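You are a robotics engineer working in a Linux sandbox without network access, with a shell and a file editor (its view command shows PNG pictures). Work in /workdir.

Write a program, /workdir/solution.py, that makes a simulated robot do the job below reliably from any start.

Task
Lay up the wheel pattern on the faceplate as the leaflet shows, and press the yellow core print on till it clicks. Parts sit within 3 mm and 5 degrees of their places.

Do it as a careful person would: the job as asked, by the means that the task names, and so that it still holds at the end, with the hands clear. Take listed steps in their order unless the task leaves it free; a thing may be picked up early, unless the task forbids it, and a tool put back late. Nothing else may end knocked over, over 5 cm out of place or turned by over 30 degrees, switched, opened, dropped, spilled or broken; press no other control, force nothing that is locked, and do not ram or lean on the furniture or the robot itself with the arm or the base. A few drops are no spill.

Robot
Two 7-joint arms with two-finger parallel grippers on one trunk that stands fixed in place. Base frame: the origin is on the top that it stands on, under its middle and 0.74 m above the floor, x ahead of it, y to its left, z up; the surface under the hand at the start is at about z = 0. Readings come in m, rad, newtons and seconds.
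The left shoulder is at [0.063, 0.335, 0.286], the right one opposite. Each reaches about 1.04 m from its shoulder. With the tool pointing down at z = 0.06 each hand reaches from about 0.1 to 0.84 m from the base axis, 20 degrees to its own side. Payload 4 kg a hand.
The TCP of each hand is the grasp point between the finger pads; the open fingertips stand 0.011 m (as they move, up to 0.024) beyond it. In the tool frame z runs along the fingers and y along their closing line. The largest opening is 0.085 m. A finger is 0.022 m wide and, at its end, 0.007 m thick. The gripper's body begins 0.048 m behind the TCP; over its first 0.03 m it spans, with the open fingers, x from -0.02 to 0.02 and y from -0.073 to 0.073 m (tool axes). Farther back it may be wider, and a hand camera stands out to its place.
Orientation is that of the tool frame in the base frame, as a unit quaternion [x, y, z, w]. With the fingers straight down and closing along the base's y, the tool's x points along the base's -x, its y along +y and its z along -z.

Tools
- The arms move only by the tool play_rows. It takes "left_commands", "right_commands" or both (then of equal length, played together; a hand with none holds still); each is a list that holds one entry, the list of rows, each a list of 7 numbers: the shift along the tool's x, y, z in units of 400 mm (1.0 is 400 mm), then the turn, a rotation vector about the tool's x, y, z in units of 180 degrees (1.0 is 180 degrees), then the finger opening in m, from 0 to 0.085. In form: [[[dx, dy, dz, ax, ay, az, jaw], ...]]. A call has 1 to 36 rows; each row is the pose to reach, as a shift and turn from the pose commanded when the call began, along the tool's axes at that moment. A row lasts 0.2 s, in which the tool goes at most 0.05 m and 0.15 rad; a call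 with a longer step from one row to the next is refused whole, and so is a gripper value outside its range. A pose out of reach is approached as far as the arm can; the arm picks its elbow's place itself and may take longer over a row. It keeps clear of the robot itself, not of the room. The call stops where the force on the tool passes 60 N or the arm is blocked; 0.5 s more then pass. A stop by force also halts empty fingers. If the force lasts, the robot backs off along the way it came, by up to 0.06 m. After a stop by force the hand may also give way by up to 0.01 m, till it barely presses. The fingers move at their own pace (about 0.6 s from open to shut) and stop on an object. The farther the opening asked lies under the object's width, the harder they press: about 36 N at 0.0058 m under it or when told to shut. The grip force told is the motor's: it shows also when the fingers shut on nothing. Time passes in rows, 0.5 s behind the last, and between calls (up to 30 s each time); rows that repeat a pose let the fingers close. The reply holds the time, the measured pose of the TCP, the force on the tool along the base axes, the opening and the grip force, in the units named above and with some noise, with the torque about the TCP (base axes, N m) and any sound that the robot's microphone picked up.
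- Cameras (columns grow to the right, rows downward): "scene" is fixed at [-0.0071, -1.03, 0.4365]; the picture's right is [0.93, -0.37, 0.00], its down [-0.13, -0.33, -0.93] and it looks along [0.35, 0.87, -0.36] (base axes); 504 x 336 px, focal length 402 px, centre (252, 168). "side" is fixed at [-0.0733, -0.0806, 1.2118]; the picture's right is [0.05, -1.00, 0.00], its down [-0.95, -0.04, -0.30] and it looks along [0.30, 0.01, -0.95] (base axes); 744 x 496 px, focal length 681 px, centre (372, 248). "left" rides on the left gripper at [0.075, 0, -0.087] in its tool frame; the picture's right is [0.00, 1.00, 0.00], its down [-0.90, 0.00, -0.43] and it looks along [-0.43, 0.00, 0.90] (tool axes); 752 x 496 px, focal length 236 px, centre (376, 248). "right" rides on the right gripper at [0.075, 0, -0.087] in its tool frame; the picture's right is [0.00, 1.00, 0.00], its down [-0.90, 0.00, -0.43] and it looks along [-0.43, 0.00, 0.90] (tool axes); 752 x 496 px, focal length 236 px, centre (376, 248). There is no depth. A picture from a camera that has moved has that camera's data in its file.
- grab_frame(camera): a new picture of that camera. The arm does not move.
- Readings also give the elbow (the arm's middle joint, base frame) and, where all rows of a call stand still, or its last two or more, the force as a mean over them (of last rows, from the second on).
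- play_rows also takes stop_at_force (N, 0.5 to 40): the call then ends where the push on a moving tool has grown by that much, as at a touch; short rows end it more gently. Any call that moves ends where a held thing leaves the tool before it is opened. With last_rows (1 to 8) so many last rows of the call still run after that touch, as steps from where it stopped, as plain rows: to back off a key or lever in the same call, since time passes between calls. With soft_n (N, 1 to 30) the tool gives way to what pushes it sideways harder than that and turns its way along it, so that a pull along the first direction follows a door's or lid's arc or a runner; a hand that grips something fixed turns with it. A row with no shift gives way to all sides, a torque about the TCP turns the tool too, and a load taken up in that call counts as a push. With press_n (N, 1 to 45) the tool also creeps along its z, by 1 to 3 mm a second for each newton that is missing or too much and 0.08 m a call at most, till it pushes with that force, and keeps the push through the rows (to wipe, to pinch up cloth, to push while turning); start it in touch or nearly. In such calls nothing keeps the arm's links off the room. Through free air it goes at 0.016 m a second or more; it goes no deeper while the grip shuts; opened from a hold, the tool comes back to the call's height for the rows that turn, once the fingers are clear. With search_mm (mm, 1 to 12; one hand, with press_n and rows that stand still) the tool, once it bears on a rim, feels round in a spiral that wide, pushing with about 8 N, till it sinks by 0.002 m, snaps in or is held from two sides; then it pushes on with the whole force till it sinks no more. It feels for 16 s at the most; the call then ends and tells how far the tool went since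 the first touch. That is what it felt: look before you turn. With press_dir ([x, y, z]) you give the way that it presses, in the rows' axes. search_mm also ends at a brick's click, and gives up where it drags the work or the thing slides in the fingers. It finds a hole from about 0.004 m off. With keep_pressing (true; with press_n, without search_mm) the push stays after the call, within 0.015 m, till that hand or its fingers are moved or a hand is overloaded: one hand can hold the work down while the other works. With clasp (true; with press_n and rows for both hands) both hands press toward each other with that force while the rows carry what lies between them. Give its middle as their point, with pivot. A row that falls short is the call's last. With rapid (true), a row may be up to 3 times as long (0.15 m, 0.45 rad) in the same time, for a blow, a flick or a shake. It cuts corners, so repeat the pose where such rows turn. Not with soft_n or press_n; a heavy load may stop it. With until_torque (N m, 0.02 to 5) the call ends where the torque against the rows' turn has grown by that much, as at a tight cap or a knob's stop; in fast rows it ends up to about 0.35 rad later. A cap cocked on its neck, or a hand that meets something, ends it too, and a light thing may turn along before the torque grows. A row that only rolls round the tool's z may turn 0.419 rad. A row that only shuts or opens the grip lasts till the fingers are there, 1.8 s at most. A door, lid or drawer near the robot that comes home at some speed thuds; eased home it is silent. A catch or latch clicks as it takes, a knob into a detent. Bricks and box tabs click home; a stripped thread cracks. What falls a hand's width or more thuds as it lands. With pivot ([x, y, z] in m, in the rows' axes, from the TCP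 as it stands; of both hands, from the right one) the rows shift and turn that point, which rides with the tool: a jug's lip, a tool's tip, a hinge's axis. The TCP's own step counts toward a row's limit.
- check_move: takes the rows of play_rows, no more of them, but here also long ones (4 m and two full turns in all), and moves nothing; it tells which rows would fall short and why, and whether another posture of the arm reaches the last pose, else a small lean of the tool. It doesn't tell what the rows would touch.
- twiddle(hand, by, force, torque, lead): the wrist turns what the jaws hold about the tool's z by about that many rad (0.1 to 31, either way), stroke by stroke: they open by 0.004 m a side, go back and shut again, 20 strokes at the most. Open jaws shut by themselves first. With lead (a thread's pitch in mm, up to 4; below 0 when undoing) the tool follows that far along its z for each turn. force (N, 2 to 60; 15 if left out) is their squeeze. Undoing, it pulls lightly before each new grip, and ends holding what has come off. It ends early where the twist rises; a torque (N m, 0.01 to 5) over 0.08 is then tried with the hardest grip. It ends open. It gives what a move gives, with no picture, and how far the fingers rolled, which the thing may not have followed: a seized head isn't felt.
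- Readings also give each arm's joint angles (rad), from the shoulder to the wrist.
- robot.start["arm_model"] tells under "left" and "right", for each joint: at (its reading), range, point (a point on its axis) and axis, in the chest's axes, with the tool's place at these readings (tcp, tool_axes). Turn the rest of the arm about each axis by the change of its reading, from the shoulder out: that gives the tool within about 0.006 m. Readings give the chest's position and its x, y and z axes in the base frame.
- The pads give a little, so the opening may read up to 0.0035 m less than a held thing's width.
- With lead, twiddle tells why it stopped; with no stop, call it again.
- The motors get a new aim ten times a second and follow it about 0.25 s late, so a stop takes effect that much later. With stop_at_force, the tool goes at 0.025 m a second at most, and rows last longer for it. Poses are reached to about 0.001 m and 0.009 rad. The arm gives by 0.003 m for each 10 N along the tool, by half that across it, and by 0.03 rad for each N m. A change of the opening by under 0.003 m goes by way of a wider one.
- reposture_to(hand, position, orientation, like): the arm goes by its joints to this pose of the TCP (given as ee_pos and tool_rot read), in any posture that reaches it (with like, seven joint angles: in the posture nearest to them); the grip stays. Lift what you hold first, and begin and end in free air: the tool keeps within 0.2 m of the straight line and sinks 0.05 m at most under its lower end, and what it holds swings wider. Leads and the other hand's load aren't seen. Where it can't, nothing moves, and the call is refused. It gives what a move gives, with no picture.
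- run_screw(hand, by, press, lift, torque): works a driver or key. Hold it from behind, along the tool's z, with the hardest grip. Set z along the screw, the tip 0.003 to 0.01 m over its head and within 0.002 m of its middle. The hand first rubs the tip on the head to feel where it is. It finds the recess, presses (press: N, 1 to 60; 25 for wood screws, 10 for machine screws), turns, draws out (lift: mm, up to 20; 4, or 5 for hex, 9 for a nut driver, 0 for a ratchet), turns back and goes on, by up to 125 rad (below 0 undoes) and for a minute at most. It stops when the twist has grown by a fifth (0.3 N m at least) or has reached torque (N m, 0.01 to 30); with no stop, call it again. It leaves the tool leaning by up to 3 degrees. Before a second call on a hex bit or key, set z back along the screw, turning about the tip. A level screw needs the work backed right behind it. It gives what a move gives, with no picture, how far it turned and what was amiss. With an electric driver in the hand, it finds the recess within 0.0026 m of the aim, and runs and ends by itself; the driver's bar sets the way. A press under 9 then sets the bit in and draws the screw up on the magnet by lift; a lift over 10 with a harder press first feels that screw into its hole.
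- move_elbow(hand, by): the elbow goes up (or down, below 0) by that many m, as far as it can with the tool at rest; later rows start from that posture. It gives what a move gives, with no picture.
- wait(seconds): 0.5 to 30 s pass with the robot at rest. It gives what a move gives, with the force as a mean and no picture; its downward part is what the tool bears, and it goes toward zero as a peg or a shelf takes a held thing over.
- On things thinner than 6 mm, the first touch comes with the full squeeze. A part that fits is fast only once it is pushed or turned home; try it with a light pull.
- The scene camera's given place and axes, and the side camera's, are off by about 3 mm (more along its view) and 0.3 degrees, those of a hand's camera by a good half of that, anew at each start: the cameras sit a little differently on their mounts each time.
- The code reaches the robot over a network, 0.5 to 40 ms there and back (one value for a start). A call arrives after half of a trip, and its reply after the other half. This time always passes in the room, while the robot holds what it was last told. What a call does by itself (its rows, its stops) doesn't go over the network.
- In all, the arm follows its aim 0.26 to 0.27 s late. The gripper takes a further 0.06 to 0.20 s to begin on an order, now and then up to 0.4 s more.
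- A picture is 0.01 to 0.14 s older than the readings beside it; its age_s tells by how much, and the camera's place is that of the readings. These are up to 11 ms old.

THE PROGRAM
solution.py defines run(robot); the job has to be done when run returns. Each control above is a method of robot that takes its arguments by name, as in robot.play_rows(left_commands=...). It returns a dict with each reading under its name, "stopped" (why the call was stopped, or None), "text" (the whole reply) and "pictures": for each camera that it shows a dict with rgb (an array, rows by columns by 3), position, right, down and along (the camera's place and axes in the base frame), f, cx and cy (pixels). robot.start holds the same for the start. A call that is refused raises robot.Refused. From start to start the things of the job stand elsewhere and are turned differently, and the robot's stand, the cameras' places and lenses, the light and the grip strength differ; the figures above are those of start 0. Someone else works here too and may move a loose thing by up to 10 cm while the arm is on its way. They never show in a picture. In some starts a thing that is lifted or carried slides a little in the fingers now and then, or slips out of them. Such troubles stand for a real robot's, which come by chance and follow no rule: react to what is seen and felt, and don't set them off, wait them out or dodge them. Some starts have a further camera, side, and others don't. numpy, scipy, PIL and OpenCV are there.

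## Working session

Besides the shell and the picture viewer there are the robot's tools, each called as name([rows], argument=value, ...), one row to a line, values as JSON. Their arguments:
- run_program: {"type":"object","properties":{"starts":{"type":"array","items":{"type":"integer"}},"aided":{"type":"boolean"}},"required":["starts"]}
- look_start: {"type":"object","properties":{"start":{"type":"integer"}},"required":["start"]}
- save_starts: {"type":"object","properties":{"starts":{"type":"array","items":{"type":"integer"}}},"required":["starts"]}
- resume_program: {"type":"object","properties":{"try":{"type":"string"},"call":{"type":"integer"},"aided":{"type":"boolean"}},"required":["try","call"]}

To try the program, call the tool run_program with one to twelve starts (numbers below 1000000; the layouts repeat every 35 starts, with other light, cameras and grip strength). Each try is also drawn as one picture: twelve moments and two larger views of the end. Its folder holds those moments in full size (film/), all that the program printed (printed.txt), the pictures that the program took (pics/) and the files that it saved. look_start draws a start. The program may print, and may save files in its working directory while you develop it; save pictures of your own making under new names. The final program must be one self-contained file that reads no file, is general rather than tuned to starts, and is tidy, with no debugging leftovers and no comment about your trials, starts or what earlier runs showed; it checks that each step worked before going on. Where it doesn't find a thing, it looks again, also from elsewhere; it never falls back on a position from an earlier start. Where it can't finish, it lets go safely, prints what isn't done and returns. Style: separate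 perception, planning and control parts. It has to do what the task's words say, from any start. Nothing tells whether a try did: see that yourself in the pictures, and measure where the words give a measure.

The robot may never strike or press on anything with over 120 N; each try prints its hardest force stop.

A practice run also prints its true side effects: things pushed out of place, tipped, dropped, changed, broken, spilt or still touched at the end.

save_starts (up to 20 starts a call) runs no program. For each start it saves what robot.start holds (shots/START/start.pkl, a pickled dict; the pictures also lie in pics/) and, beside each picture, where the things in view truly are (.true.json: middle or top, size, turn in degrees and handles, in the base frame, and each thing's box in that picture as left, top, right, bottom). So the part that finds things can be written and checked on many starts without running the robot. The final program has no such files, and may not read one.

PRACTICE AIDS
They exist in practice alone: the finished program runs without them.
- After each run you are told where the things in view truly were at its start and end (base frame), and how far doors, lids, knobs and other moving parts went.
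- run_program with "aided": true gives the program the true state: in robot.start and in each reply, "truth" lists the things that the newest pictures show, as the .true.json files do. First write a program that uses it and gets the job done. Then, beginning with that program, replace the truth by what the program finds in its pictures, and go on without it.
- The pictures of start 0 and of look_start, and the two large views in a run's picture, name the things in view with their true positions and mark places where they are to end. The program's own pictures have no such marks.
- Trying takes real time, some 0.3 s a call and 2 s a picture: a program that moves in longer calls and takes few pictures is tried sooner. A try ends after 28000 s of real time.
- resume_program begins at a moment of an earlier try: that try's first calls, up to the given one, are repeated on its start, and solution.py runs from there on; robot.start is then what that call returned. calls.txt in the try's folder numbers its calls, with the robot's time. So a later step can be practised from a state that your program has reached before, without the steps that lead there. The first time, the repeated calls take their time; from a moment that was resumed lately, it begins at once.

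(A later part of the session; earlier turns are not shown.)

```bash
cd /workdir; sed -n 1,420p dev/src/2_perception.py
```

```text
# ======================================================================================
# Perception
# ======================================================================================

WORK_AREA = np.array([(-0.12, -1.0), (0.9, 1.0)])           # the part of the bench plane that is searched


class Eye:
    """A hand camera: its mount, its colour cast, and where its own arm finds the faceplate."""

    def __init__(self):
        self.mount = CAMERA_MOUNT
        self.bench_tint = None
        self.plate = None


class View:
    """A picture from a hand camera, with the tool's pose and the colour class of each pixel."""

    def __init__(self, picture, eye, opening):
        self.eye, self.focal = eye, picture["f"]
        self.centre = np.array([picture["cx"], picture["cy"]]) - 0.5
        self.rgb = np.asarray(picture["rgb"], np.float32)
        left, _, right = np.linalg.svd(np.column_stack([picture[axis] for axis in ("right", "down", "along")]))
        self.tool = frame(picture["position"], left @ right) @ inverse(CAMERA_MOUNT)
        self.gripper = self._gripper_mask(opening)
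        logs = np.log(cv2.GaussianBlur(self.rgb, (0, 0), 0.8) + 4)
        self.brightness = logs.mean(2)
        tint = logs[..., :2] - logs[..., 1:]
        if eye.bench_tint is None:
            eye.bench_tint = self._bench_tint(tint)
        self.classes = self._classify(tint - eye.bench_tint)

    @property
    def camera(self):
        return self.tool @ self.eye.mount

    @property
    def position(self):
        return self.camera[:3, 3]

    def project(self, points):
        local = place(inverse(self.camera), points)
        return self.centre + self.focal * local[..., :2] / np.maximum(local[..., 2:], 1e-3)

    def pixel_size(self, point):
        return norm(point - self.position) / self.focal

    def sample(self, image, pixels, outside):
        """The image's values at the nearest pixels."""
        u, v = np.moveaxis(np.rint(np.clip(pixels, -1, 9999)).astype(int), -1, 0)
        inside = (u >= 0) & (u < image.shape[1]) & (v >= 0) & (v < image.shape[0])
        return np.where(inside, image[np.where(inside, v, 0), np.where(inside, u, 0)], outside)

    def classes_at(self, points):
        return self.sample(self.classes, self.project(points), UNSEEN)

    def silhouette(self, hulls, parts=()):
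        """Mask of the pixels that these parts and the convex hulls of these point sets cover."""
        slices = [place(part.pose, at_height(part.kind.shape.outline, z))
                  for part in parts for z in np.linspace(0, part.kind.shape.height, 6)]
        mask = np.zeros(self.rgb.shape[:2], np.uint8)
        for k, points in enumerate([*slices, *hulls]):
            if (place(inverse(self.camera), points)[:, 2] > 0.005).all():
                pixels = np.int32(np.clip(self.project(points), -20000, 20000))
                cv2.fillPoly(mask, [pixels if k < len(slices) else cv2.convexHull(pixels)], 1)
        return mask

    def _gripper_mask(self, opening):
        half, tip = opening / 2, fingertip_reach(opening)
        finger = [(0.009, half, tip), (0.009, half + 0.007, tip), (0.011, half, tip - 0.04),
                  (0.009, half + 0.016, tip - 0.025)]
        inner_link = [(0.018, half + 0.002, tip - 0.042), (0.018, half + 0.012, tip - 0.042), (0.018, 0.008, -0.09)]
        outer_link = [(0.009, half + 0.002, tip - 0.036), (0.009, half + 0.028, tip - 0.036),
                      (0.012, 0.05 + 0.22 * half, -0.048), (0.019, 0.068, -0.1), (0.019, 0.008, -0.09)]
        hulls = [[(sx * x, side * y, z) for x, y, z in corners for sx in (-1, 1)]
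                 for corners in (finger, inner_link, outer_link) for side in (-1, 1)]
        hulls.append([(x, y, z) for x, z in ((-0.02, -0.048), (0.012, -0.048), (0.03, -0.09)) for y in (-0.03, 0.03)])
        margin = 19 if self.eye.mount is CAMERA_MOUNT else 7
        return cv2.dilate(self.silhouette([place(self.tool, hull) for hull in hulls]), np.ones((margin, margin)))

    def _bench_tint(self, tint):
        """The commonest tint in front of the robot is the bench top's."""
        spots = at_height(np.mgrid[0.1:0.6:0.005, -0.5:0.5:0.005].reshape(2, -1).T, 0.0)
        pixels = self.project(spots)
        pixels = pixels[self.sample(self.gripper, pixels, 1) == 0]
        tints = np.column_stack([self.sample(tint[..., k], pixels, 0) for k in (0, 1)])
        bluest = np.median(tints[tints.sum(1) < np.percentile(tints.sum(1), 40)], 0)
        return np.median(tints[norm(tints - bluest) < 0.07], 0)

    def _classify(self, tint):
        red, yellow = tint[..., 0] - 0.19, tint[..., 1] - 0.11            # as against a neutral grey
        hue, strength = np.degrees(np.arctan2(yellow, red)), np.hypot(red, yellow)
        warm = (strength > 0.14) & (hue > -25) & (hue < 110)
        classes = np.select(
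            [self.gripper > 0, warm & (hue < 13), warm & (hue < 42), warm & (yellow > 0.52) & (hue > 66), warm,
             norm(tint) < 0.105, strength <= 0.14],
            [UNSEEN, RED, MAHOGANY, YELLOW, PINE, BENCH, GREY], OTHER)
        return classes.astype(np.uint8)


class PlanMap:
    """A grid over the bench; rows run along x and columns along y."""

    def __init__(self, corners, cell):
        self.origin, self.cell = np.asarray(corners[0]), cell
        self.size = np.maximum(np.int32((corners[1] - self.origin) / cell), 1)

    def points(self, z):
        return at_height(self.spot(np.moveaxis(np.indices(self.size), 0, -1)), z)

    def spot(self, index):
        return self.origin + np.asarray(index) * self.cell

    def matches(self, seen, hit, anchors, stencils, yaws, judge):
        """Try stencils, sets of points in the sought thing's frame, at each anchor cell and yaw.

        For each stencil, judge gets the share of hits among its seen points and the share that is seen.
        Returns rows of score, x, y and yaw: the best for each anchor, the highest score first.
        """
        border = int(max(norm(stencil).max() for stencil in stencils) / self.cell) + 2
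        marks = np.pad(np.uint8(seen) + (hit & seen), border)
        strides, cells = np.array([marks.shape[1], 1]), np.argwhere(anchors)
        starts, scores = (cells + border) @ strides, []
        for yaw in yaws:
            shares = []
            for stencil in stencils:
                offsets = np.int32(np.rint(stencil @ turn((0, 0, -yaw))[:2, :2] / self.cell)) @ strides
                values = marks.take(offsets[:, None] + starts)
                count = (values > 0).sum(0)
                shares.append(((values > 1).sum(0) / np.maximum(count, 1), count / len(stencil)))
            scores.append(judge(*shares))
        rows = np.column_stack([np.max(scores, 0), self.spot(cells), np.asarray(yaws)[np.argmax(scores, 0)]])
        return rows[np.argsort(-rows[:, 0])]


# ---- fitting models to the edges in a picture

@dataclass
class Edges:
    """Model edge points matched to a picture: one linear equation for each."""
    points: np.ndarray
    gradients: np.ndarray       # pixels across the edge for each metre that the point moves
    misses: np.ndarray          # pixels from the model's edge to the picture's
    expected: int               # how many edge points should have been visible

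    @classmethod
    def joined(cls, several):
        return cls(*(np.concatenate([getattr(edges, name) for edges in several])
                     for name in ("points", "gradients", "misses")), sum(edges.expected for edges in several))

    def jacobian(self, pivot):
        return np.hstack([self.gradients, np.cross(self.points - pivot, self.gradients)])

    def weights(self, scale):
        return 1 / (1 + (self.misses / scale) ** 2)

    @property
    def support(self):
        """The share of the visible model edges that the picture confirms."""
        return np.sum(np.abs(self.misses) < 1.0) / max(self.expected, 12)


def match_edges(view, points, tangents, reach):
    """Seek the strongest colour step within reach pixels across each projected model edge."""
    pixels = view.project(points)
    across = (view.project(points + 1e-4 * tangents) - pixels)[:, ::-1] * (1, -1)
    across /= np.maximum(norm(across), 1e-9)[:, None]
    ends = pixels[:, None] + across[:, None] * np.array([-2.5, 0, 2.5])[:, None]
    free = (view.sample(view.gripper, ends, 1) == 0).all(1)
    points, pixels, across = points[free], pixels[free], across[free]
    offsets = np.arange(-reach - 1.5, reach + 1.6, 0.5)
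    u, v = np.moveaxis(pixels[:, None] + across[:, None] * offsets[:, None], -1, 0)
    profiles = np.stack([map_coordinates(view.rgb[..., k], (v, u), order=1, mode="nearest") for k in range(3)], -1)
    steps = 2 * norm(gaussian_filter1d(profiles, 1.3, axis=1, order=1, mode="nearest"))
    before, here, after = steps[:, 2:-4], steps[:, 3:-3], steps[:, 4:-2]
    offsets = offsets[3:-3]
    peaks = (here >= before) & (here > after) & (here > 3.5)
    merit = peaks * np.sqrt(here) * np.exp(-(offsets / (reach + 1.0)) ** 2)
    found = merit.max(1, initial=0) > 0
    pick = (np.flatnonzero(found), merit.argmax(1)[found])
    misses = offsets[pick[1]] + 0.25 * (before - after)[pick] / (before - 2 * here + after)[pick]
    points, across = points[found], across[found]
    gradients = np.column_stack([((view.project(points + 1e-4 * axis) - pixels[found]) * across).sum(1)
                                 for axis in np.eye(3)]) / 1e-4
    return Edges(points, gradients, misses, len(pixels))


def hidden(points, viewpoint, distance, depth=0.09):
    """Which points a solid, given by its distance function, hides from the viewpoint."""
    sight = (viewpoint - points) / norm(viewpoint - points)[:, None]
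    steps = np.arange(0.002, depth, 0.003)[:, None, None]
    return (distance(points + steps * sight) < -0.0008).any(0)


def flanks(viewpoint, centre, radii, heights):
    """Points and tangents on the two lines where an upright round thing meets the background."""
    offset = viewpoint[:2] - centre
    slope = (radii[-1] - radii[0]) / (heights[-1] - heights[0])
    cosine = (radii[0] + slope * (viewpoint[2] - heights[0])) / max(norm(offset), 1e-9)
    if abs(cosine) > 0.7:
        return np.empty((0, 3)), np.empty((0, 3))
    sides = arc(1.0, np.arctan2(offset[1], offset[0]) + np.arccos(cosine) * np.array([-1, 1]))
    points = at_height(centre + sides[:, None] * np.asarray(radii)[:, None], np.asarray(heights))
    return points.reshape(-1, 3), np.repeat(at_height(sides * slope, 1.0), len(heights), 0)


def part_edges(view, part, blockers=()):
    """The edges of a part that this view should show, as points and tangents in the base frame."""
    shape = part.kind.shape
    viewpoint = place(inverse(part.pose), view.position)
    points, normals, faces, of_hole = shape.rims
    face_seen = faces * (viewpoint[2] - points[:, 2]) > 0
    facing = ((viewpoint - points) * normals).sum(1)
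    wall_pixels = view.focal * shape.height * facing / norm(viewpoint - points) ** 2
    distinct = np.where(face_seen, (wall_pixels < 0.4) | (wall_pixels > 3), wall_pixels > 3)
    keep = np.where(of_hole, face_seen, distinct)
    points, tangents = points[keep], np.cross(normals[keep], UP)
    if shape.radii:
        shares = np.linspace(0.2, 0.8, int(shape.height / 0.004))
        extra = flanks(viewpoint, np.zeros(2), np.interp(shares, (0, 1), shape.radii), shares * shape.height)
        points, tangents = np.vstack([points, extra[0]]), np.vstack([tangents, extra[1]])
        keep = np.full(len(points), True)
    else:
        keep = ~hidden(points, viewpoint, shape.distance, 0.06)
    points, tangents = place(part.pose, points), tangents @ part.pose[:3, :3].T
    for distance in blockers:
        keep &= ~hidden(points, view.position, distance)
    return points[keep], tangents[keep]


ON_BENCH = np.array([0.02, 0.02, 1e-5, 1e-5, 1e-5, 0.3])    # how freely a fit may shift and turn a part


def fit_part(views, part, freedom=ON_BENCH, blockers=(), reaches=(5, 4, 3, 2, 2), axes=np.eye(3)):
    """Move a part's model onto its edges. Returns the fitted part and how well the pictures support it.

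    freedom holds the expected errors of the given pose, as shifts along and turns about the axes.
    """
    stiffness = np.kron(np.eye(2), axes) / freedom @ np.kron(np.eye(2), axes).T
    stiffness = stiffness.T @ stiffness
    fitted = Part(part.kind, part.pose, min(view.pixel_size(part.middle) for view in views))

    def edges_within(reach):
        return Edges.joined([match_edges(view, *part_edges(view, fitted, blockers), reach) for view in views])

    for reach in reaches:
        edges = edges_within(reach)
        jacobian, step = edges.jacobian(fitted.pose[:3, 3]), np.zeros(6)
        for _ in range(4):
            weighted = jacobian.T / (1 + ((edges.misses - jacobian @ step) / (reach / 4)) ** 2)
            step = np.linalg.solve(weighted @ jacobian + stiffness,
                                   weighted @ edges.misses - stiffness @ difference(fitted.pose, part.pose))
        fitted.pose = nudged(fitted.pose, step)
    return fitted, edges_within(2).support


def colour_share(view, part, blockers=()):
    """The share of the part's visible face that has its colour, and the share of the face that is visible."""
    shape = part.kind.shape
    viewpoint = place(inverse(part.pose), view.position)
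    level = np.interp(viewpoint[2] / norm(viewpoint), (-0.6, -0.4, 0.4, 0.6), (0.0, 0.5, 0.5, 1.0))
    points = place(part.pose, at_height(shape.face, level * shape.height))
    classes = view.classes_at(points)
    seen = classes != UNSEEN
    for distance in blockers:
        seen &= ~hidden(points, view.position, distance)
    alike, same = has_colour(classes[seen], part.kind.colour), classes[seen] == part.kind.colour
    return min(alike.sum(), 2 * same.sum()) / max(seen.sum(), 1), seen.mean()


def has_colour(classes, colour):
    """Gloss and shade make a colour pass for its neighbour."""
    alike = {RED: MAHOGANY, MAHOGANY: RED, YELLOW: PINE, PINE: YELLOW}.get(colour, colour)
    return (classes == colour) | (classes == alike)


# ---- the faceplate, the leaflet and what else stands on the bench

def find_wall(grid, bench):
    """The x of the bench's far edge."""
    rows = np.flatnonzero(bench.sum(1) > 0.25 / grid.cell)
    return grid.spot((rows.max(), 0))[0] if len(rows) else None


def find_leaflet(grid, floor, wall):
    """The leaflet's lower edge: a straight border of its width between the bench and the grey card."""
    bench = (floor == BENCH).any(0)
    card = ~bench & (np.sum(floor == GREY, 0) > np.sum(np.isin(floor, (PINE, MAHOGANY, RED, YELLOW)), 0))
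    anchors = card & (cv2.dilate(np.uint8(~card), np.ones((5, 5))) > 0)
    anchors &= np.abs(grid.points(0.0)[..., 0] - wall + LEAFLET_DEPTH + 0.1) < 0.2

    def strips(xs, ys):
        return np.array(list(itertools.product(xs, np.r_[ys, -ys])))

    half, inward = LEAFLET_WIDTH / 2, np.array([0.003, 0.008, 0.016])
    along = np.arange(0.01, half, 0.014)
    rows = grid.matches(
        (floor != UNSEEN).any(0), card, anchors,
        [strips(inward, along), strips(-inward, along), strips(inward, half - inward), strips(inward, half + inward)],
        np.radians(np.arange(-25, 26, 1.5)),
        lambda on, front, ends, beyond: (on[0] - front[0]) * (1 + ends[0] - beyond[0]) / 2 * (on[1] > 0.7))
    return level_frame(*rows[0, 1:3], 0.0, rows[0, 3]) if len(rows) and rows[0, 0] > 0.5 else None


def find_plate(grid, views):
    """The faceplate: a grey disc of its size."""
    top = np.array([view.classes_at(grid.points(PLATE_TOP)) for view in views])
    grey = np.sum(top == GREY, 0) > 0.7 * np.sum(top != UNSEEN, 0)
    disc = np.vstack([circle(PLATE_RADIUS - depth, count=40) for depth in (0.003, 0.01, 0.05)])
    around = np.vstack([circle(PLATE_RADIUS + gap, count=40) for gap in (0.004, 0.012, 0.02)])
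    rows = grid.matches((top != UNSEEN).any(0), grey, cv2.blur(np.float32(grey), (31, 31)) > 0.5, [disc, around], [0.0],
                        lambda on, off: (on[0] - off[0]) * (on[1] > 0.7))
    return level_frame(*rows[0, 1:3], PLATE_TOP) if len(rows) and rows[0, 0] > 0.6 else None


def find_planks(grid, floor, scene):
    """The stack of spare planks: patches of mahogany too wide and long to be segments."""
    wood = ~(floor == BENCH).any(0) & np.isin(floor, (MAHOGANY, RED)).any(0)
    wood &= (scene.leaflet_distance(grid.points(0.0)) > 0) & (grid.points(0.0)[..., 0] < scene.wall)
    wood = cv2.morphologyEx(np.uint8(wood), cv2.MORPH_OPEN, cv2.getStructuringElement(cv2.MORPH_ELLIPSE, (15, 15)))
    planks = []
    for contour in cv2.findContours(wood, cv2.RETR_EXTERNAL, cv2.CHAIN_APPROX_NONE)[0]:
        centre, sides, angle = cv2.minAreaRect(np.ascontiguousarray(contour[:, 0, ::-1]))
        if max(sides) * grid.cell > 0.17:
            planks.append((level_frame(*grid.spot(centre), 0.0, np.radians(angle)),
                           *(np.array(sides) * grid.cell / 2 + 0.004)))
    return planks


def find_fixtures(views, scene):
    """Enter the bench's far edge, the leaflet, the faceplate and the planks. False if one is not seen."""
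    grid = PlanMap(WORK_AREA, 0.004)
    floor = np.array([view.classes_at(grid.points(0.0)) for view in views])
    scene.wall = find_wall(grid, (floor == BENCH).any(0))
    if scene.wall is None:
        return False
    scene.leaflet, scene.plate = find_leaflet(grid, floor, scene.wall), find_plate(grid, views)
    if scene.leaflet is None or scene.plate is None:
        return False
    scene.planks = find_planks(grid, floor, scene)
    return True


def plate_edges(view, plate, with_pins=True):
    viewpoint = place(inverse(plate), view.position)
    rim = circle(1.0, count=120)
    edges = [(at_height(rim * PLATE_RADIUS, 0.0), np.cross(at_height(rim, 0.0), UP))]
    for centre, radius, top in PINS if with_pins else ():
        heights = np.linspace(0.004, top - PLATE_TOP - 0.008, 9)
        edges.append(flanks(viewpoint, centre, np.full(9, radius - 0.0002), heights))
    points, tangents = (np.vstack(column) for column in zip(*edges))
    return place(plate, points), tangents @ plate[:3, :3].T


def calibrate(eye, views, plate):
    """Fit the faceplate's pose and the camera's mount to views from several sides. Returns the support."""
    free = [0, 1, 5]
    stiffness = np.diag(1 / np.array([0.05, 0.05, 0.5] + [0.002] * 3 + [0.003] * 3) ** 2) * 4

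    def refine(plate, reach, with_pins):
        normal = stiffness.copy()
        pull = -stiffness @ np.r_[np.zeros(3), difference(eye.mount, CAMERA_MOUNT)]
        for view in views:
            edges = match_edges(view, *plate_edges(view, plate, with_pins), reach)
            by_mount = -edges.jacobian(view.position) @ np.kron(np.eye(2), view.tool[:3, :3])
            jacobian = np.hstack([edges.jacobian(plate[:3, 3])[:, free], by_mount])
            weighted = jacobian.T * edges.weights(reach / 4)
            normal, pull = normal + weighted @ jacobian, pull + weighted @ edges.misses
        step = np.linalg.solve(normal, pull)
        eye.mount = nudged(eye.mount, step[3:])
        return nudged(plate, np.array([step[0], step[1], 0, 0, 0, step[2]]))

    def support(plate):
        return np.mean([match_edges(view, *plate_edges(view, plate), 2).support for view in views])

    for reach in (12, 9, 6, 4, 3):
        plate = refine(plate, reach, False)
    plate = max((level_frame(*plate[:3, 3], yaw) for yaw in np.radians(np.arange(-22, 23, 1.0))), key=support)
    for reach in (4, 3, 3, 2, 2, 2):
        plate = refine(plate, reach, True)
    eye.plate = plate
    return support(plate)


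# ---- loose parts

def pin_hulls(scene):
    return [place(scene.plate, at_height(circle(radius + 0.002, centre, 8), np.array([0.0, top - PLATE_TOP] * 4)))
            for centre, radius, top in PINS]


def fixture_hulls(scene):
    """Convex point sets for the robot, the faceplate, the planks and the leaflet, each with its colours."""
    grey = [at_height(circle(0.052, shoulder[:2], 16), np.array([0.0, 0.2] * 8))
            for shoulder in scene.shoulders.values()]
    grey.append(at_height(circle(0.05, count=16), np.array([0.0, 0.1] * 8)))
    grey.append(np.array(list(itertools.product((-0.115, 0.075), (-0.028, 0.028), (0.08, 0.112)))))
    grey.append(place(scene.plate, at_height(circle(PLATE_RADIUS + 0.002), np.array([0.0, -0.016] * 48))))
    planks = [place(pose, list(itertools.product((-length, length), (-width, width), (0.0, 0.02))))
              for pose, length, width in scene.planks]
    half, levels = LEAFLET_WIDTH / 2 + 0.005, np.linspace(0, LEAFLET_HEIGHT, 6)
    card = [place(scene.leaflet, [(z * LEAFLET_RUN / LEAFLET_HEIGHT - 0.005, y, z) for y in (-half, half) for z in zs])
            for zs in zip(levels, levels[1:])]
    return [(hull, colours) for hulls, colours in ((grey + pin_hulls(scene), [GREY]), (planks, [MAHOGANY, RED]),
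                                                   (card, [GREY, PINE, MAHOGANY, RED, YELLOW])) for hull in hulls]


def open_bench(view, scene):
    """The view's colour classes, with the fixtures and what is laid on them marked as unseen."""
    covered = view.silhouette([hull for hull, _ in fixture_hulls(scene)], scene.laid)
    return np.where(covered > 0, UNSEEN, view.classes).astype(np.uint8)


def blockers_near(scene, part):
    """Distance functions of the things that may hide some of this part."""
    near = [other.distance for other in scene.loose + scene.laid
            if other is not part and 0.02 < norm(other.middle - part.middle) < 0.2]
    return near + [scene.plate_distance] * bool(norm(part.middle - scene.plate[:3, 3]) < 0.3)
```

```bash
cd /workdir; sed -n 420,620p dev/src/2_perception.py
```

```text
def confirmed(view, part, support, blockers=()):
    """Whether a fitted part is really there."""
    share, seen = colour_share(view, part, blockers)
    return support > 0.55 and share > 0.8 and seen > 0.45


def footprint_matches(view, classes, kind, area):
    """Poses at which a part of this kind, lying flat, explains the colours in an area of the bench."""
    shape = kind.shape
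    grid = PlanMap(area, 0.0015 if shape.radii else 0.003)
    top, foot = (view.sample(classes, view.project(grid.points(z)), UNSEEN) for z in (shape.height, 0.0))
    hit = has_colour(top, kind.colour) & (has_colour(foot, kind.colour) | (foot == UNSEEN))
    if hit.sum() * grid.cell ** 2 < 0.35 * cv2.contourArea(np.float32(shape.outline)):
        return []
    border, normals = along_outline(shape.outline, 0.008 if shape.radii else 0.012)
    rows = grid.matches(top != UNSEEN, hit, cv2.blur(np.float32(hit), (int(0.024 / grid.cell) | 1,) * 2) > 0.45,
                        [border - 0.003 * normals, np.vstack([border + gap * normals for gap in (0.002, 0.006)])],
                        np.arange(0, kind.symmetry, PI / 30) if kind.symmetry else [0.0],
                        lambda inside, around: (inside[0] - around[0]) * np.minimum(inside[1] / 0.7, 1))
    rows, poses = rows[rows[:, 0] > 0.5], []
    while len(rows):
        poses.append(level_frame(*rows[0, 1:3], 0.0, rows[0, 3]))
        rows = rows[Part(kind, poses[-1]).distance(at_height(rows[:, 1:3], shape.height / 2)) > 0.008]
    return poses


def colour_patches(view, classes, scene, colours):
    """Each colour with the bounding areas, on the bench plane, of its patches that could hold a part."""
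    grid = PlanMap(np.clip(view.position[:2] + 1.7 * view.position[2] * np.array([[-1], [1]]), *WORK_AREA), 0.004)
    points = grid.points(0.012)
    near = (norm(points - view.position) < 1.9 * view.position[2]) & (points[..., 0] < scene.wall)
    plan = view.sample(classes, view.project(points), UNSEEN)
    for colour in colours:
        mask = cv2.morphologyEx(np.uint8(has_colour(plan, colour) & near), cv2.MORPH_OPEN, np.ones((2, 2)))
        count, labels, boxes, _ = cv2.connectedComponentsWithStats(mask)
        for label, (y, x, width, length, cells) in zip(range(1, count), boxes[1:]):
            if np.sum(plan[labels == label] == colour) * grid.cell ** 2 > 0.0003 and cells * grid.cell ** 2 < 0.06:
                yield colour, np.array([grid.spot((x, y)) - 0.035, grid.spot((x + length, y + width)) + 0.035])


def find_flat_parts(view, scene):
    """The parts that lie flat on the bench in this view."""
    classes = open_bench(view, scene)
    kinds = [kind for kind in LEAFLET_ORDER if scene.still_to_lay(kind)]
    found = []
    for colour, area in colour_patches(view, classes, scene, {kind.colour for kind in kinds}):
        for kind in kinds:
            for pose in footprint_matches(view, classes, kind, area) if kind.colour == colour else ():
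                blockers = blockers_near(scene, Part(kind, pose))
                part, support = fit_part([view], Part(kind, pose), blockers=blockers)
                if confirmed(view, part, support, blockers):
                    found.append((support, part))
    parts = []
    for _, part in sorted(found, key=lambda entry: -entry[0]):
        if not any(overlap(part, other) for other in parts):
            parts.append(part)
    return parts


def overlap(part, other):
    """Whether two parts would take up the same room."""
    if norm(part.middle - other.middle) > part.kind.shape.reach + other.kind.shape.reach:
        return False
    return any(np.mean(b.distance(place(a.pose, at_height(a.kind.shape.face, a.kind.shape.height / 2))) < 0.002) > 0.15
               for a, b in ((part, other), (other, part)))


def update_loose_parts(view, scene):
    """Bring the list of loose parts up to date with what this view shows."""
    for part in scene.loose:
        share, seen = colour_share(view, part, blockers_near(scene, part))
        if seen > 0.5 and share < 0.4 and scene.leaflet_distance(np.linspace(part.middle, view.position, 30)).min() > 0:
            scene.forget(part)
    for part in find_flat_parts(view, scene):
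        rivals = [other for other in scene.loose if overlap(part, other)]
        if not any(not other.flat or other.doubt < 0.8 * part.doubt and norm(other.middle - part.middle) < 0.012
                   for other in rivals):
            scene.loose = [other for other in scene.loose if other not in rivals] + [part]


NEARLY_KNOWN = np.array([0.003, 0.003, 0.002, 0.04, 0.04, 0.04])


def confirm_part(view, scene, part):
    """The loose part as a close view shows it now. None if it is not where it was."""
    update_loose_parts(view, scene)
    if part.flat:
        return next((other for other in scene.loose if other is not part and other.kind is part.kind
                     and norm(other.middle - part.middle) < 0.015), None)
    blockers = blockers_near(scene, part)
    fitted, support = fit_part([view], part, NEARLY_KNOWN, blockers)
    if part not in scene.loose or not confirmed(view, fitted, support, blockers):
        return None
    part.pose = fitted.pose
    return part


# ---- a part that may lie any way up and on top of anything

ANYHOW = np.array([0.01, 0.01, 0.01, 0.3, 0.3, 0.3])


def colour_evidence(view, scene, colour):
    """For each pixel, from -1 to 1, how it speaks for a part of this colour that is not yet known."""
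    def covered(hulls, parts):
        return cv2.dilate(view.silhouette(hulls, parts), np.ones((5, 5))) > 0

    parts = scene.loose + scene.laid
    same = covered([hull for hull, colours in fixture_hulls(scene) if colour in colours],
                   [part for part in parts if part.kind.colour == colour])
    alike = covered([], [part for part in parts if has_colour(part.kind.colour, colour)])
    match = has_colour(view.classes, colour)
    unexplained = match & ~same & ~(alike & (view.classes != colour))
    return np.select([view.classes == UNSEEN, unexplained, match, covered(pin_hulls(scene), parts)],
                     [0.0, 1.0, 0.4, -0.4], -1.0)


def unexplained_spots(view, scene, kind):
    """Places where the view shows this kind's colour and nothing known accounts for it."""
    classes = np.where(colour_evidence(view, scene, kind.colour) == 1, view.classes, UNSEEN)
    return [np.r_[area.mean(0), 0.02] for _, area in colour_patches(view, classes, scene, [kind.colour])]


def filling_poses(views, scene, kind, spot):
    """Poses near a spot in which a part of this kind fills the room that its colour marks in all views."""
    shape, cell, random = kind.shape, 0.003, np.random.default_rng(0)
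    origin = np.r_[spot[:2] - shape.reach - 0.06, -cell]
    size = np.int32(np.array([2 * shape.reach + 0.12] * 2 + [0.14]) / cell)
    cells = origin + cell * np.indices(size).reshape(3, -1).T
    evidence = np.mean([view.sample(colour_evidence(view, scene, kind.colour), view.project(cells), 0.0)
                        for view in views], 0)
    evidence[(cells[:, 2] < 0) | (scene.distance(cells) < -0.001)] = -1.0
    evidence = gaussian_filter(evidence.reshape(size), 0.8)
    inside = np.vstack([at_height(shape.face, z) for z in (0.003, shape.height - 0.003)]) - shape.middle

    def filling(middles, rotations):
        points = middles[:, None] + inside @ rotations.as_matrix().transpose(0, 2, 1)
        return evidence[tuple(np.clip(np.int32((points - origin) / cell + 0.5), 0, size - 1).T)].mean(0)

    count, climbers, tries = 12000, 60, 50
    angles = random.uniform(-PI, PI, (count, 3))
    angles[:, 1] = np.arccos(angles[:, 1] / PI) if shape.radii else random.normal(0, 0.4, count)
    rotations = Rotation.from_euler("ZYZ", angles)
    middles = (random.choice(cells[evidence.ravel() >= 0.7 * evidence.max()], count)
               - rotations.apply(random.choice(inside, count)))
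    best = np.argsort(-filling(middles, rotations))[:climbers]
    for spread in np.geomspace(0.006, 0.001, 12):
        steps = random.normal(0, spread, (climbers * tries, 6)) * (np.arange(climbers * tries) % tries > 0)[:, None]
        middles = middles[np.repeat(best, tries)] + steps[:, :3]
        rotations = Rotation.from_rotvec(steps[:, 3:] / shape.reach) * rotations[np.repeat(best, tries)]
        scores = filling(middles, rotations)
        best = tries * np.arange(climbers) + scores.reshape(climbers, tries).argmax(1)
    return [frame(middles[k], rotations[k].as_matrix()) @ frame(-shape.middle)
            for k in best[np.argsort(-scores[best])] if scores[k] > 0.15]


def find_stray_part(views, scene, kind, spot, guesses=()):
    """A part of this kind, not yet known, from close views of a spot. None if there is none."""
    shape, best = kind.shape, (0.6, None)
    for pose in [*guesses, *filling_poses(views, scene, kind, spot)[:20]]:
        for start in (pose, pose @ shape.flip)[:2 - shape.reversible]:
            blockers = blockers_near(scene, Part(kind, start))
            part, support = fit_part(views, Part(kind, start), ANYHOW, blockers, (6, 5, 4, 3, 2, 2))
            if (support > best[0] and not any(overlap(part, other) for other in scene.loose + scene.laid)
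                    and np.mean([colour_share(view, part, blockers)[0] for view in views]) > 0.7):
                best = (support, part)
        if best[0] > 0.88:
            break
    part = best[1]
    if part and shape.reversible and tilt_of(part.pose) > PI / 2:
        part.pose = part.pose @ shape.flip
    if part and tilt_of(part.pose) < 0.05 and abs(part.middle[2] - shape.middle[2]) < 0.003:
        part = fit_part(views, Part(kind, level_frame(*part.pose[:2, 3], 0.0, yaw_of(part.pose))))[0]
    return part


# ---- the part in the hand

IN_HAND = np.array([0.004, 0.001, 0.004, 0.02, 0.1, 0.05])  # how a part may sit off its grip, in the tool's axes


def find_held_part(view, load):
    """The held part with its pose in the tool frame, sought around where it was last. None if it is not made out."""
    best = (0.0, None)
    slides = sorted(itertools.product((0, -1, 1, -2, 2), (0, 1, -1, 2), (0, -1, 1, -2, 2)), key=lambda s: norm(np.array(s)))
    for along, down, pitch in slides:
        guess = view.tool @ nudged(load.pose, np.array([0.005 * along, 0, 0.004 * down, 0, 0.15 * pitch, 0]))
        part, support = fit_part([view], Part(load.kind, guess), IN_HAND, reaches=(6, 4, 3, 2, 2), axes=view.tool[:3, :3])
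        if support > best[0] and colour_share(view, part)[0] > 0.7:
            best = (support, part)
        if best[0] > 0.9:
            break
    return Part(load.kind, inverse(view.tool) @ best[1].pose) if best[0] > 0.65 else None
```

```bash
cd /workdir; cat dev/src/3_planning.py
```

```text
# ======================================================================================
# Planning
# ======================================================================================

SIDES = {"left": 1, "right": -1}                            # with the sign of the outward azimuth
WRIST = np.array([0.0, 0.0, -0.31])                         # the wrist's centre in the tool frame
WRIST_NEAREST, WRIST_FARTHEST = 0.255, 0.715                # from the shoulder
TWIST_LIMIT, AZIMUTH_LIMIT = np.radians(150), np.radians(125)
HOVER = 0.05                                                # over a part, to look before gripping it
APPROACH_PLAY, RELEASE_PLAY = 0.016, 0.009                  # how much wider than the part the fingers open
ROUTE_MARGIN, PARTS_TOP = 0.02, 0.028


# ---- the arm's reach

def to_polar(pose, shoulder):
    """The wrist's azimuth and radius about the shoulder, the tool's twist against the arm, its lean and height."""
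    x, y, _ = place(pose, WRIST) - shoulder
    yaw, lean = yaw_and_lean(pose)
    return np.array([np.arctan2(y, x), np.hypot(x, y), wrap(yaw - np.arctan2(y, x)), *lean, pose[2, 3]])


def from_polar(polar, shoulder):
    azimuth, radius, twist, *lean, height = polar
    pose = tool_pose((0.0, 0.0, height), azimuth + twist, lean)
    pose[:2, 3] = arc(radius, azimuth, shoulder[:2]) - (pose[:3, :3] @ WRIST)[:2]
    return pose


def strain(poses, shoulder):
    """How awkward each tool pose is for the arm; infinite where it is out of reach."""
    wrists = poses[:, :3, 3] + poses[:, :3, :3] @ WRIST - shoulder
    azimuths, reaches = np.arctan2(wrists[:, 1], wrists[:, 0]), norm(wrists)
    twists = wrap(np.arctan2(poses[:, 1, 0] + poses[:, 0, 1], poses[:, 0, 0] - poses[:, 1, 1]) - azimuths)
    spare = np.minimum.reduce([reaches - WRIST_NEAREST, WRIST_FARTHEST - reaches, norm(wrists[:, :2]) - 0.2,
                               0.3 * (AZIMUTH_LIMIT - np.abs(azimuths))])
    inward = np.maximum(-azimuths * np.sign(shoulder[1]) - 1.2, 0)
    cost = 0.4 * (twists / TWIST_LIMIT) ** 4 + 0.6 * np.exp(-np.abs(spare) / 0.02) + 0.5 * reaches + 2 * inward
    return np.where((spare > 0) & (np.abs(twists) < TWIST_LIMIT), cost, np.inf)


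# ---- clearance

@functools.cache
def hand_body(opening):
    """Balls that stand for the hand, as rows of x, y, z and radius in the tool frame."""
    half, tip = opening / 2, fingertip_reach(opening)
    sections = np.array([                                   # z, half the width in x, inner y, outer y
        (-0.1, 0.028, 0.0, 0.062), (-0.078, 0.02, 0.0, 0.0635 + 0.25 * half),
        (-0.048, 0.02, 0.55 * half, 0.055 + 0.35 * half), (tip - 0.037, 0.018, half, half + 0.03),
        (tip - 0.026, 0.0135, half, half + 0.016), (tip - 0.018, 0.011, half, half + 0.008),
        (tip, 0.011, half, half + 0.007)])
    balls = []
    for z in np.r_[tip - np.array([0, 0.006, 0.012, 0.018, 0.025, 0.032, 0.039]), np.linspace(-0.034, -0.1, 6)]:
        width, inner, outer = (np.interp(z, sections[:, 0], column) for column in sections.T[1:])
        xs, ys = np.linspace(-width, width, 4), np.linspace(inner, outer, 2 + int((outer - inner) / 0.013))
        balls += [(x, side * y, z, 0.0) for x in xs for y in ys for side in (-1, 1)
                  if abs(x) == width or y in (inner, outer)]
    balls += [(x, y, -0.053, 0.005) for x in (-0.015, -0.005, 0.005, 0.015) for y in np.linspace(-0.025, 0.025, 6)]
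    balls += [(0.0, 0.0, z, 0.05) for z in np.linspace(-0.125, -0.33, 9)]
    balls += [(0.075, 0.0, -0.09, 0.024), (0.052, 0.0, -0.11, 0.022)]                   # the hand camera
    balls += [(0.055, y, -0.16, 0.028) for y in (-0.027, 0.0, 0.027)]                   # the wrist's camera
    return np.array(balls)


def body_holding(opening, kind, held):
    """The hand's body with a part, whose pose in the tool frame is held."""
    return np.vstack([hand_body(opening), at_height(place(held, kind.shape.corners), 0.0)])


def clearance(scene, poses, body, ignore=(), floor=-0.01):
    """For each tool pose, the smallest gap between the body and the scene or a level floor."""
    points = poses[:, None, :3, 3] + body[:, :3] @ poses[:, :3, :3].transpose(0, 2, 1)
    return (np.minimum(scene.distance(points, ignore), points[..., 2] - floor) - body[:, 3]).min(1)


def routes(scene, side, start, goal, body, ignore=(), stay_low=False):
    """Clear ways for the tool from start to goal, as lists of poses, the best first.

    The wrist swings about the shoulder, on a plain or a bulging arc, and rises only as far as it must.
    """
    shoulder = scene.shoulders[side]
    first, last = to_polar(start, shoulder), to_polar(goal, shoulder)
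    count = int(max(np.abs(last - first) / (0.06, 0.03, 0.13, 0.1, 0.1, 0.04))) + 3
    shares = np.linspace(0, 1, count)
    end_gaps = clearance(scene, np.array([start, goal]), body, ignore, PARTS_TOP)

    def way(bulge):
        polars = first + np.outer(shares, last - first)
        polars[:, 1] += bulge * np.sin(PI * shares)
        if stay_low:
            polars[:, 5] = min(first[5], last[5])
        poses = np.array([from_polar(polar, shoulder) for polar in polars])
        travelled = np.r_[0, np.cumsum(norm(np.diff(poses[:, :2, 3], axis=0)) + 0.002)]
        needed = np.minimum(np.minimum(end_gaps[0] + 0.2 * travelled, end_gaps[1] + 0.2 * (travelled[-1] - travelled)),
                            ROUTE_MARGIN) - 0.001
        blocked = np.full(count, True)
        while blocked.any() and poses[:, 2, 3].max() < 0.42:
            blocked[blocked] = clearance(scene, poses[blocked], body, ignore, PARTS_TOP) < needed[blocked]
            poses[blocked, 2, 3] += 0.01 + 0.1 * poses[blocked, 2, 3]
        heights = maximum_filter1d(poses[:, 2, 3], 3) if stay_low else poses[:, 2, 3]
        poses[:, 2, 3] = np.minimum(np.maximum.accumulate(heights), np.maximum.accumulate(heights[::-1])[::-1])
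        reachable = np.isfinite(strain(poses, shoulder))
        if blocked.any() or not (reachable.all() or not reachable[0] and reachable[reachable.argmax():].all()):
            return None
        return poses[:, 2, 3].max() - max(first[5], last[5]), [*poses, goal]

    detours = []
    for bulge in (0.0, -0.04, 0.04, -0.09, 0.09, -0.15, 0.15, -0.22):
        found = way(bulge)
        if found and found[0] < 0.05:
            yield found[1]
        elif found:
            detours.append(found)
    yield from (poses for _, poses in sorted(detours, key=lambda found: found[0]))


# ---- grips

@dataclass(eq=False)
class Grip:
    tool: np.ndarray        # the tool's pose in the part's frame
    width: float
    cost: float


@functools.cache
def grips_for(kind):
    """Ways to hold a part: across a segment, on the cross's middle or an arm, or across a round part."""
    if kind in SEGMENTS:
        spots = [(arc(PIN_CIRCLE, angle, RING_CENTRE), angle + side * PI / 2, RING_OUTER - RING_INNER, 3 * abs(angle))
                 for angle in np.radians([0, -12, 12, -23, 23, -34, 34]) for side in (-1, 1)]
    elif kind is CROSS:
        spots = [((0.0, 0.0), PI / 4, 0.046, 0.0)] + [((0.037, 0.0), yaw, 0.017, 2.0) for yaw in (0.0, PI)]
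    else:
        spots = [((0.0, 0.0), 0.0, 2 * kind.shape.radii[0], 0.0)]
    gap = 0.002 if kind.shape.height < 0.02 else 0.004 if kind in SEGMENTS else 0.007    # fingertips over the underside
    grips = []
    for (centre, yaw, width, cost), lean in itertools.product(spots, np.radians([0, 10, 20, 30, 40, -10, -20, -30])):
        tool = tool_pose((*centre, (gap + kind.shape.height) / 2), yaw, (0.0, lean))
        lowest = fingertip_reach(width) * np.cos(lean) + 0.011 * abs(np.sin(lean))
        tool[:3, 3] -= tool[:3, 2] * (gap + lowest - tool[2, 3]) / np.cos(lean)
        grips.append(Grip(tool, width, cost + (1.5 if lean > 0 else -3) * lean))
    return grips


def same_poses(kind, pose):
    """The poses in which the part looks as it does in this one."""
    return [pose @ level_frame(0, 0, 0, yaw) for yaw in np.arange(0, 2 * PI - 1e-6, kind.symmetry or PI / 12)]


def free_seats(scene, kind):
    """The poses on the faceplate where a part of this kind is still wanted."""
    seats = [scene.plate @ level_frame(0, 0, kind.level, angle) for angle in kind.seat_angles]
    if kind in SEGMENTS:
        seats = [seat @ level_frame(PIN_CIRCLE, 0, 0) for seat in seats]
    return [seat for seat in seats
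            if not any(part.kind is kind and norm(part.pose[:3, 3] - seat[:3, 3]) < 0.03 for part in scene.laid)]


@dataclass(eq=False)
class Stance:
    """A hand at a part, about to grip it or to let it go."""
    side: str
    grip: Grip
    part: Part
    pose: np.ndarray        # the part's
    play: float
    cost: float = 0.0

    @property
    def tool(self):
        return self.pose @ self.grip.tool

    @property
    def opening(self):
        return self.grip.width + self.play


def workable(scene, stances):
    """The stances that are in reach and clear of the scene, with their costs."""
    kept = []
    for (side, opening, part), group in itertools.groupby(stances, lambda s: (s.side, s.opening, s.part)):
        group = list(group)
        tools = np.array([stance.tool for stance in group])
        costs = sum(strain(raised(tools, height), scene.shoulders[side]) for height in (0.0, HOVER)) / 2
        for height, least, weight in ((0.0, 0.0015, 0.0), (0.008, 0.003, 3.0), (HOVER, 0.003, 3.0)):
            live = np.isfinite(costs)
            gaps = clearance(scene, raised(tools[live], height), hand_body(opening), [part])
            costs[live] += np.where(gaps > least, weight * np.exp(-np.abs(gaps) / 0.004), np.inf)
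        kept += [replace(stance, cost=cost) for stance, cost in zip(group, costs) if np.isfinite(cost)]
    return kept


def stances_at(scene, part, poses, play, holds=None):
    """Workable stances at a part in any of these poses. holds limits the pairs of side and grip."""
    holds = holds or list(itertools.product(SIDES, grips_for(part.kind)))
    poses = [same for pose in poses for same in same_poses(part.kind, pose)]
    return workable(scene, [Stance(side, grip, part, pose, play) for side, grip in holds for pose in poses])


def holds_of(stances):
    return list(dict.fromkeys((stance.side, stance.grip) for stance in stances))


def pair_up(picks, puts, busy_side=None):
    """Transfers as (cost, pick, put), each with one hand and one grip, the cheapest first."""
    by_hold = {}
    for put in puts:
        by_hold.setdefault((put.side, put.grip), []).append(put)
    pairs = [(pick.cost + put.cost + pick.grip.cost + 0.1 * (pick.side != busy_side)
              + 0.04 * abs(wrap(yaw_of(put.pose) - yaw_of(pick.pose))), pick, put)
             for pick in picks for put in by_hold.get((pick.side, pick.grip), ())]
    return sorted(pairs, key=lambda pair: pair[0])


def resting_poses(scene, part):
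    """Free places on the bench where a part can wait for another grip, the roomiest for both arms first."""
    spots = at_height(np.mgrid[0.15:0.65:0.04, -0.6:0.61:0.04].reshape(2, -1).T, 0.012)
    room = np.minimum(scene.distance(spots, [part]), 0.07)
    stretch = np.max([np.abs(norm(spots[:, :2] - shoulder[:2]) - 0.45) for shoulder in scene.shoulders.values()], 0)
    for spot in spots[np.argsort(stretch - 5 * room)]:
        for yaw in np.arange(0, part.kind.symmetry or 1e-3, PI / 6):
            pose = level_frame(spot[0], spot[1], 0.0, yaw)
            if scene.distance(place(pose, part.kind.shape.corners), [part]).min() > 0.025:
                yield pose


def transfers(scene, kind, busy_side):
    """Ways to bring a part of this kind nearer its seat, as chains of stances, the best first.

    A chain is a pick and a put on the seat or, where no grip suits both, a pick and a put
    on the bench, followed by the pick and put that will finish it.
    """
    parts = [part for part in scene.loose if part.kind is kind]
    picks = [stance for part in parts for stance in stances_at(scene, part, [part.pose], APPROACH_PLAY)]
    seats = stances_at(scene, Part(kind, scene.plate), free_seats(scene, kind), RELEASE_PLAY)
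    direct = pair_up(picks, seats, busy_side)
    yield from (pair[1:] for pair in direct if pair[0] < 4.5)
    chains = [(cost - 2.5, pick, put) for cost, pick, put in direct if cost >= 4.5]
    for part in parts if seats else ():
        own = [pick for pick in picks if pick.part is part]
        for pose in itertools.islice(resting_poses(scene, part), 60 if own else 0):
            puts = stances_at(scene, part, [pose], RELEASE_PLAY, holds_of(own))
            onward = pair_up(stances_at(scene, part, [pose], APPROACH_PLAY, holds_of(seats)) if puts else [], seats)
            chains += [(first[0] + second[0], *first[1:], *second[1:])
                       for first in pair_up(own, puts)[:6] for second in onward[:6]]
    yield from (chain[1:] for chain in sorted(chains, key=lambda chain: chain[0]))


# ---- places to look from

def station(scene, side, outward, twist=0.0):
    """A high tool pose that overlooks the bench; outward is the arm's azimuth toward its own side."""
    return from_polar((SIDES[side] * outward, 0.37, twist, 0.0, 0.2, 0.35), scene.shoulders[side])


def viewpoints(scene, side, target, distance, twists):
    """Tool poses whose camera sees the target from this distance, with about these twists; the best first."""
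    offset = target - scene.shoulders[side]
    sight = CAMERA_MOUNT[:3, 3] + distance * np.array([-0.15, 0.0, 0.99])
    leans = list(itertools.product(np.radians([0, -12, 12, -24, 24]), repeat=2))
    poses = np.array([tool_pose((0, 0, 0), np.arctan2(offset[1], offset[0]) + twist, lean)
                      for twist in twists for lean in leans])
    poses[:, :3, 3] = target - poses[:, :3, :3] @ sight
    costs = strain(poses, scene.shoulders[side]) + 2 * np.arccos(np.clip(-poses[:, 2, 2], -1, 1))
    costs[clearance(scene, poses, hand_body(FULL_OPENING), floor=PARTS_TOP) < ROUTE_MARGIN] = np.inf
    return [poses[k] for k in np.argsort(costs) if np.isfinite(costs[k])]
```

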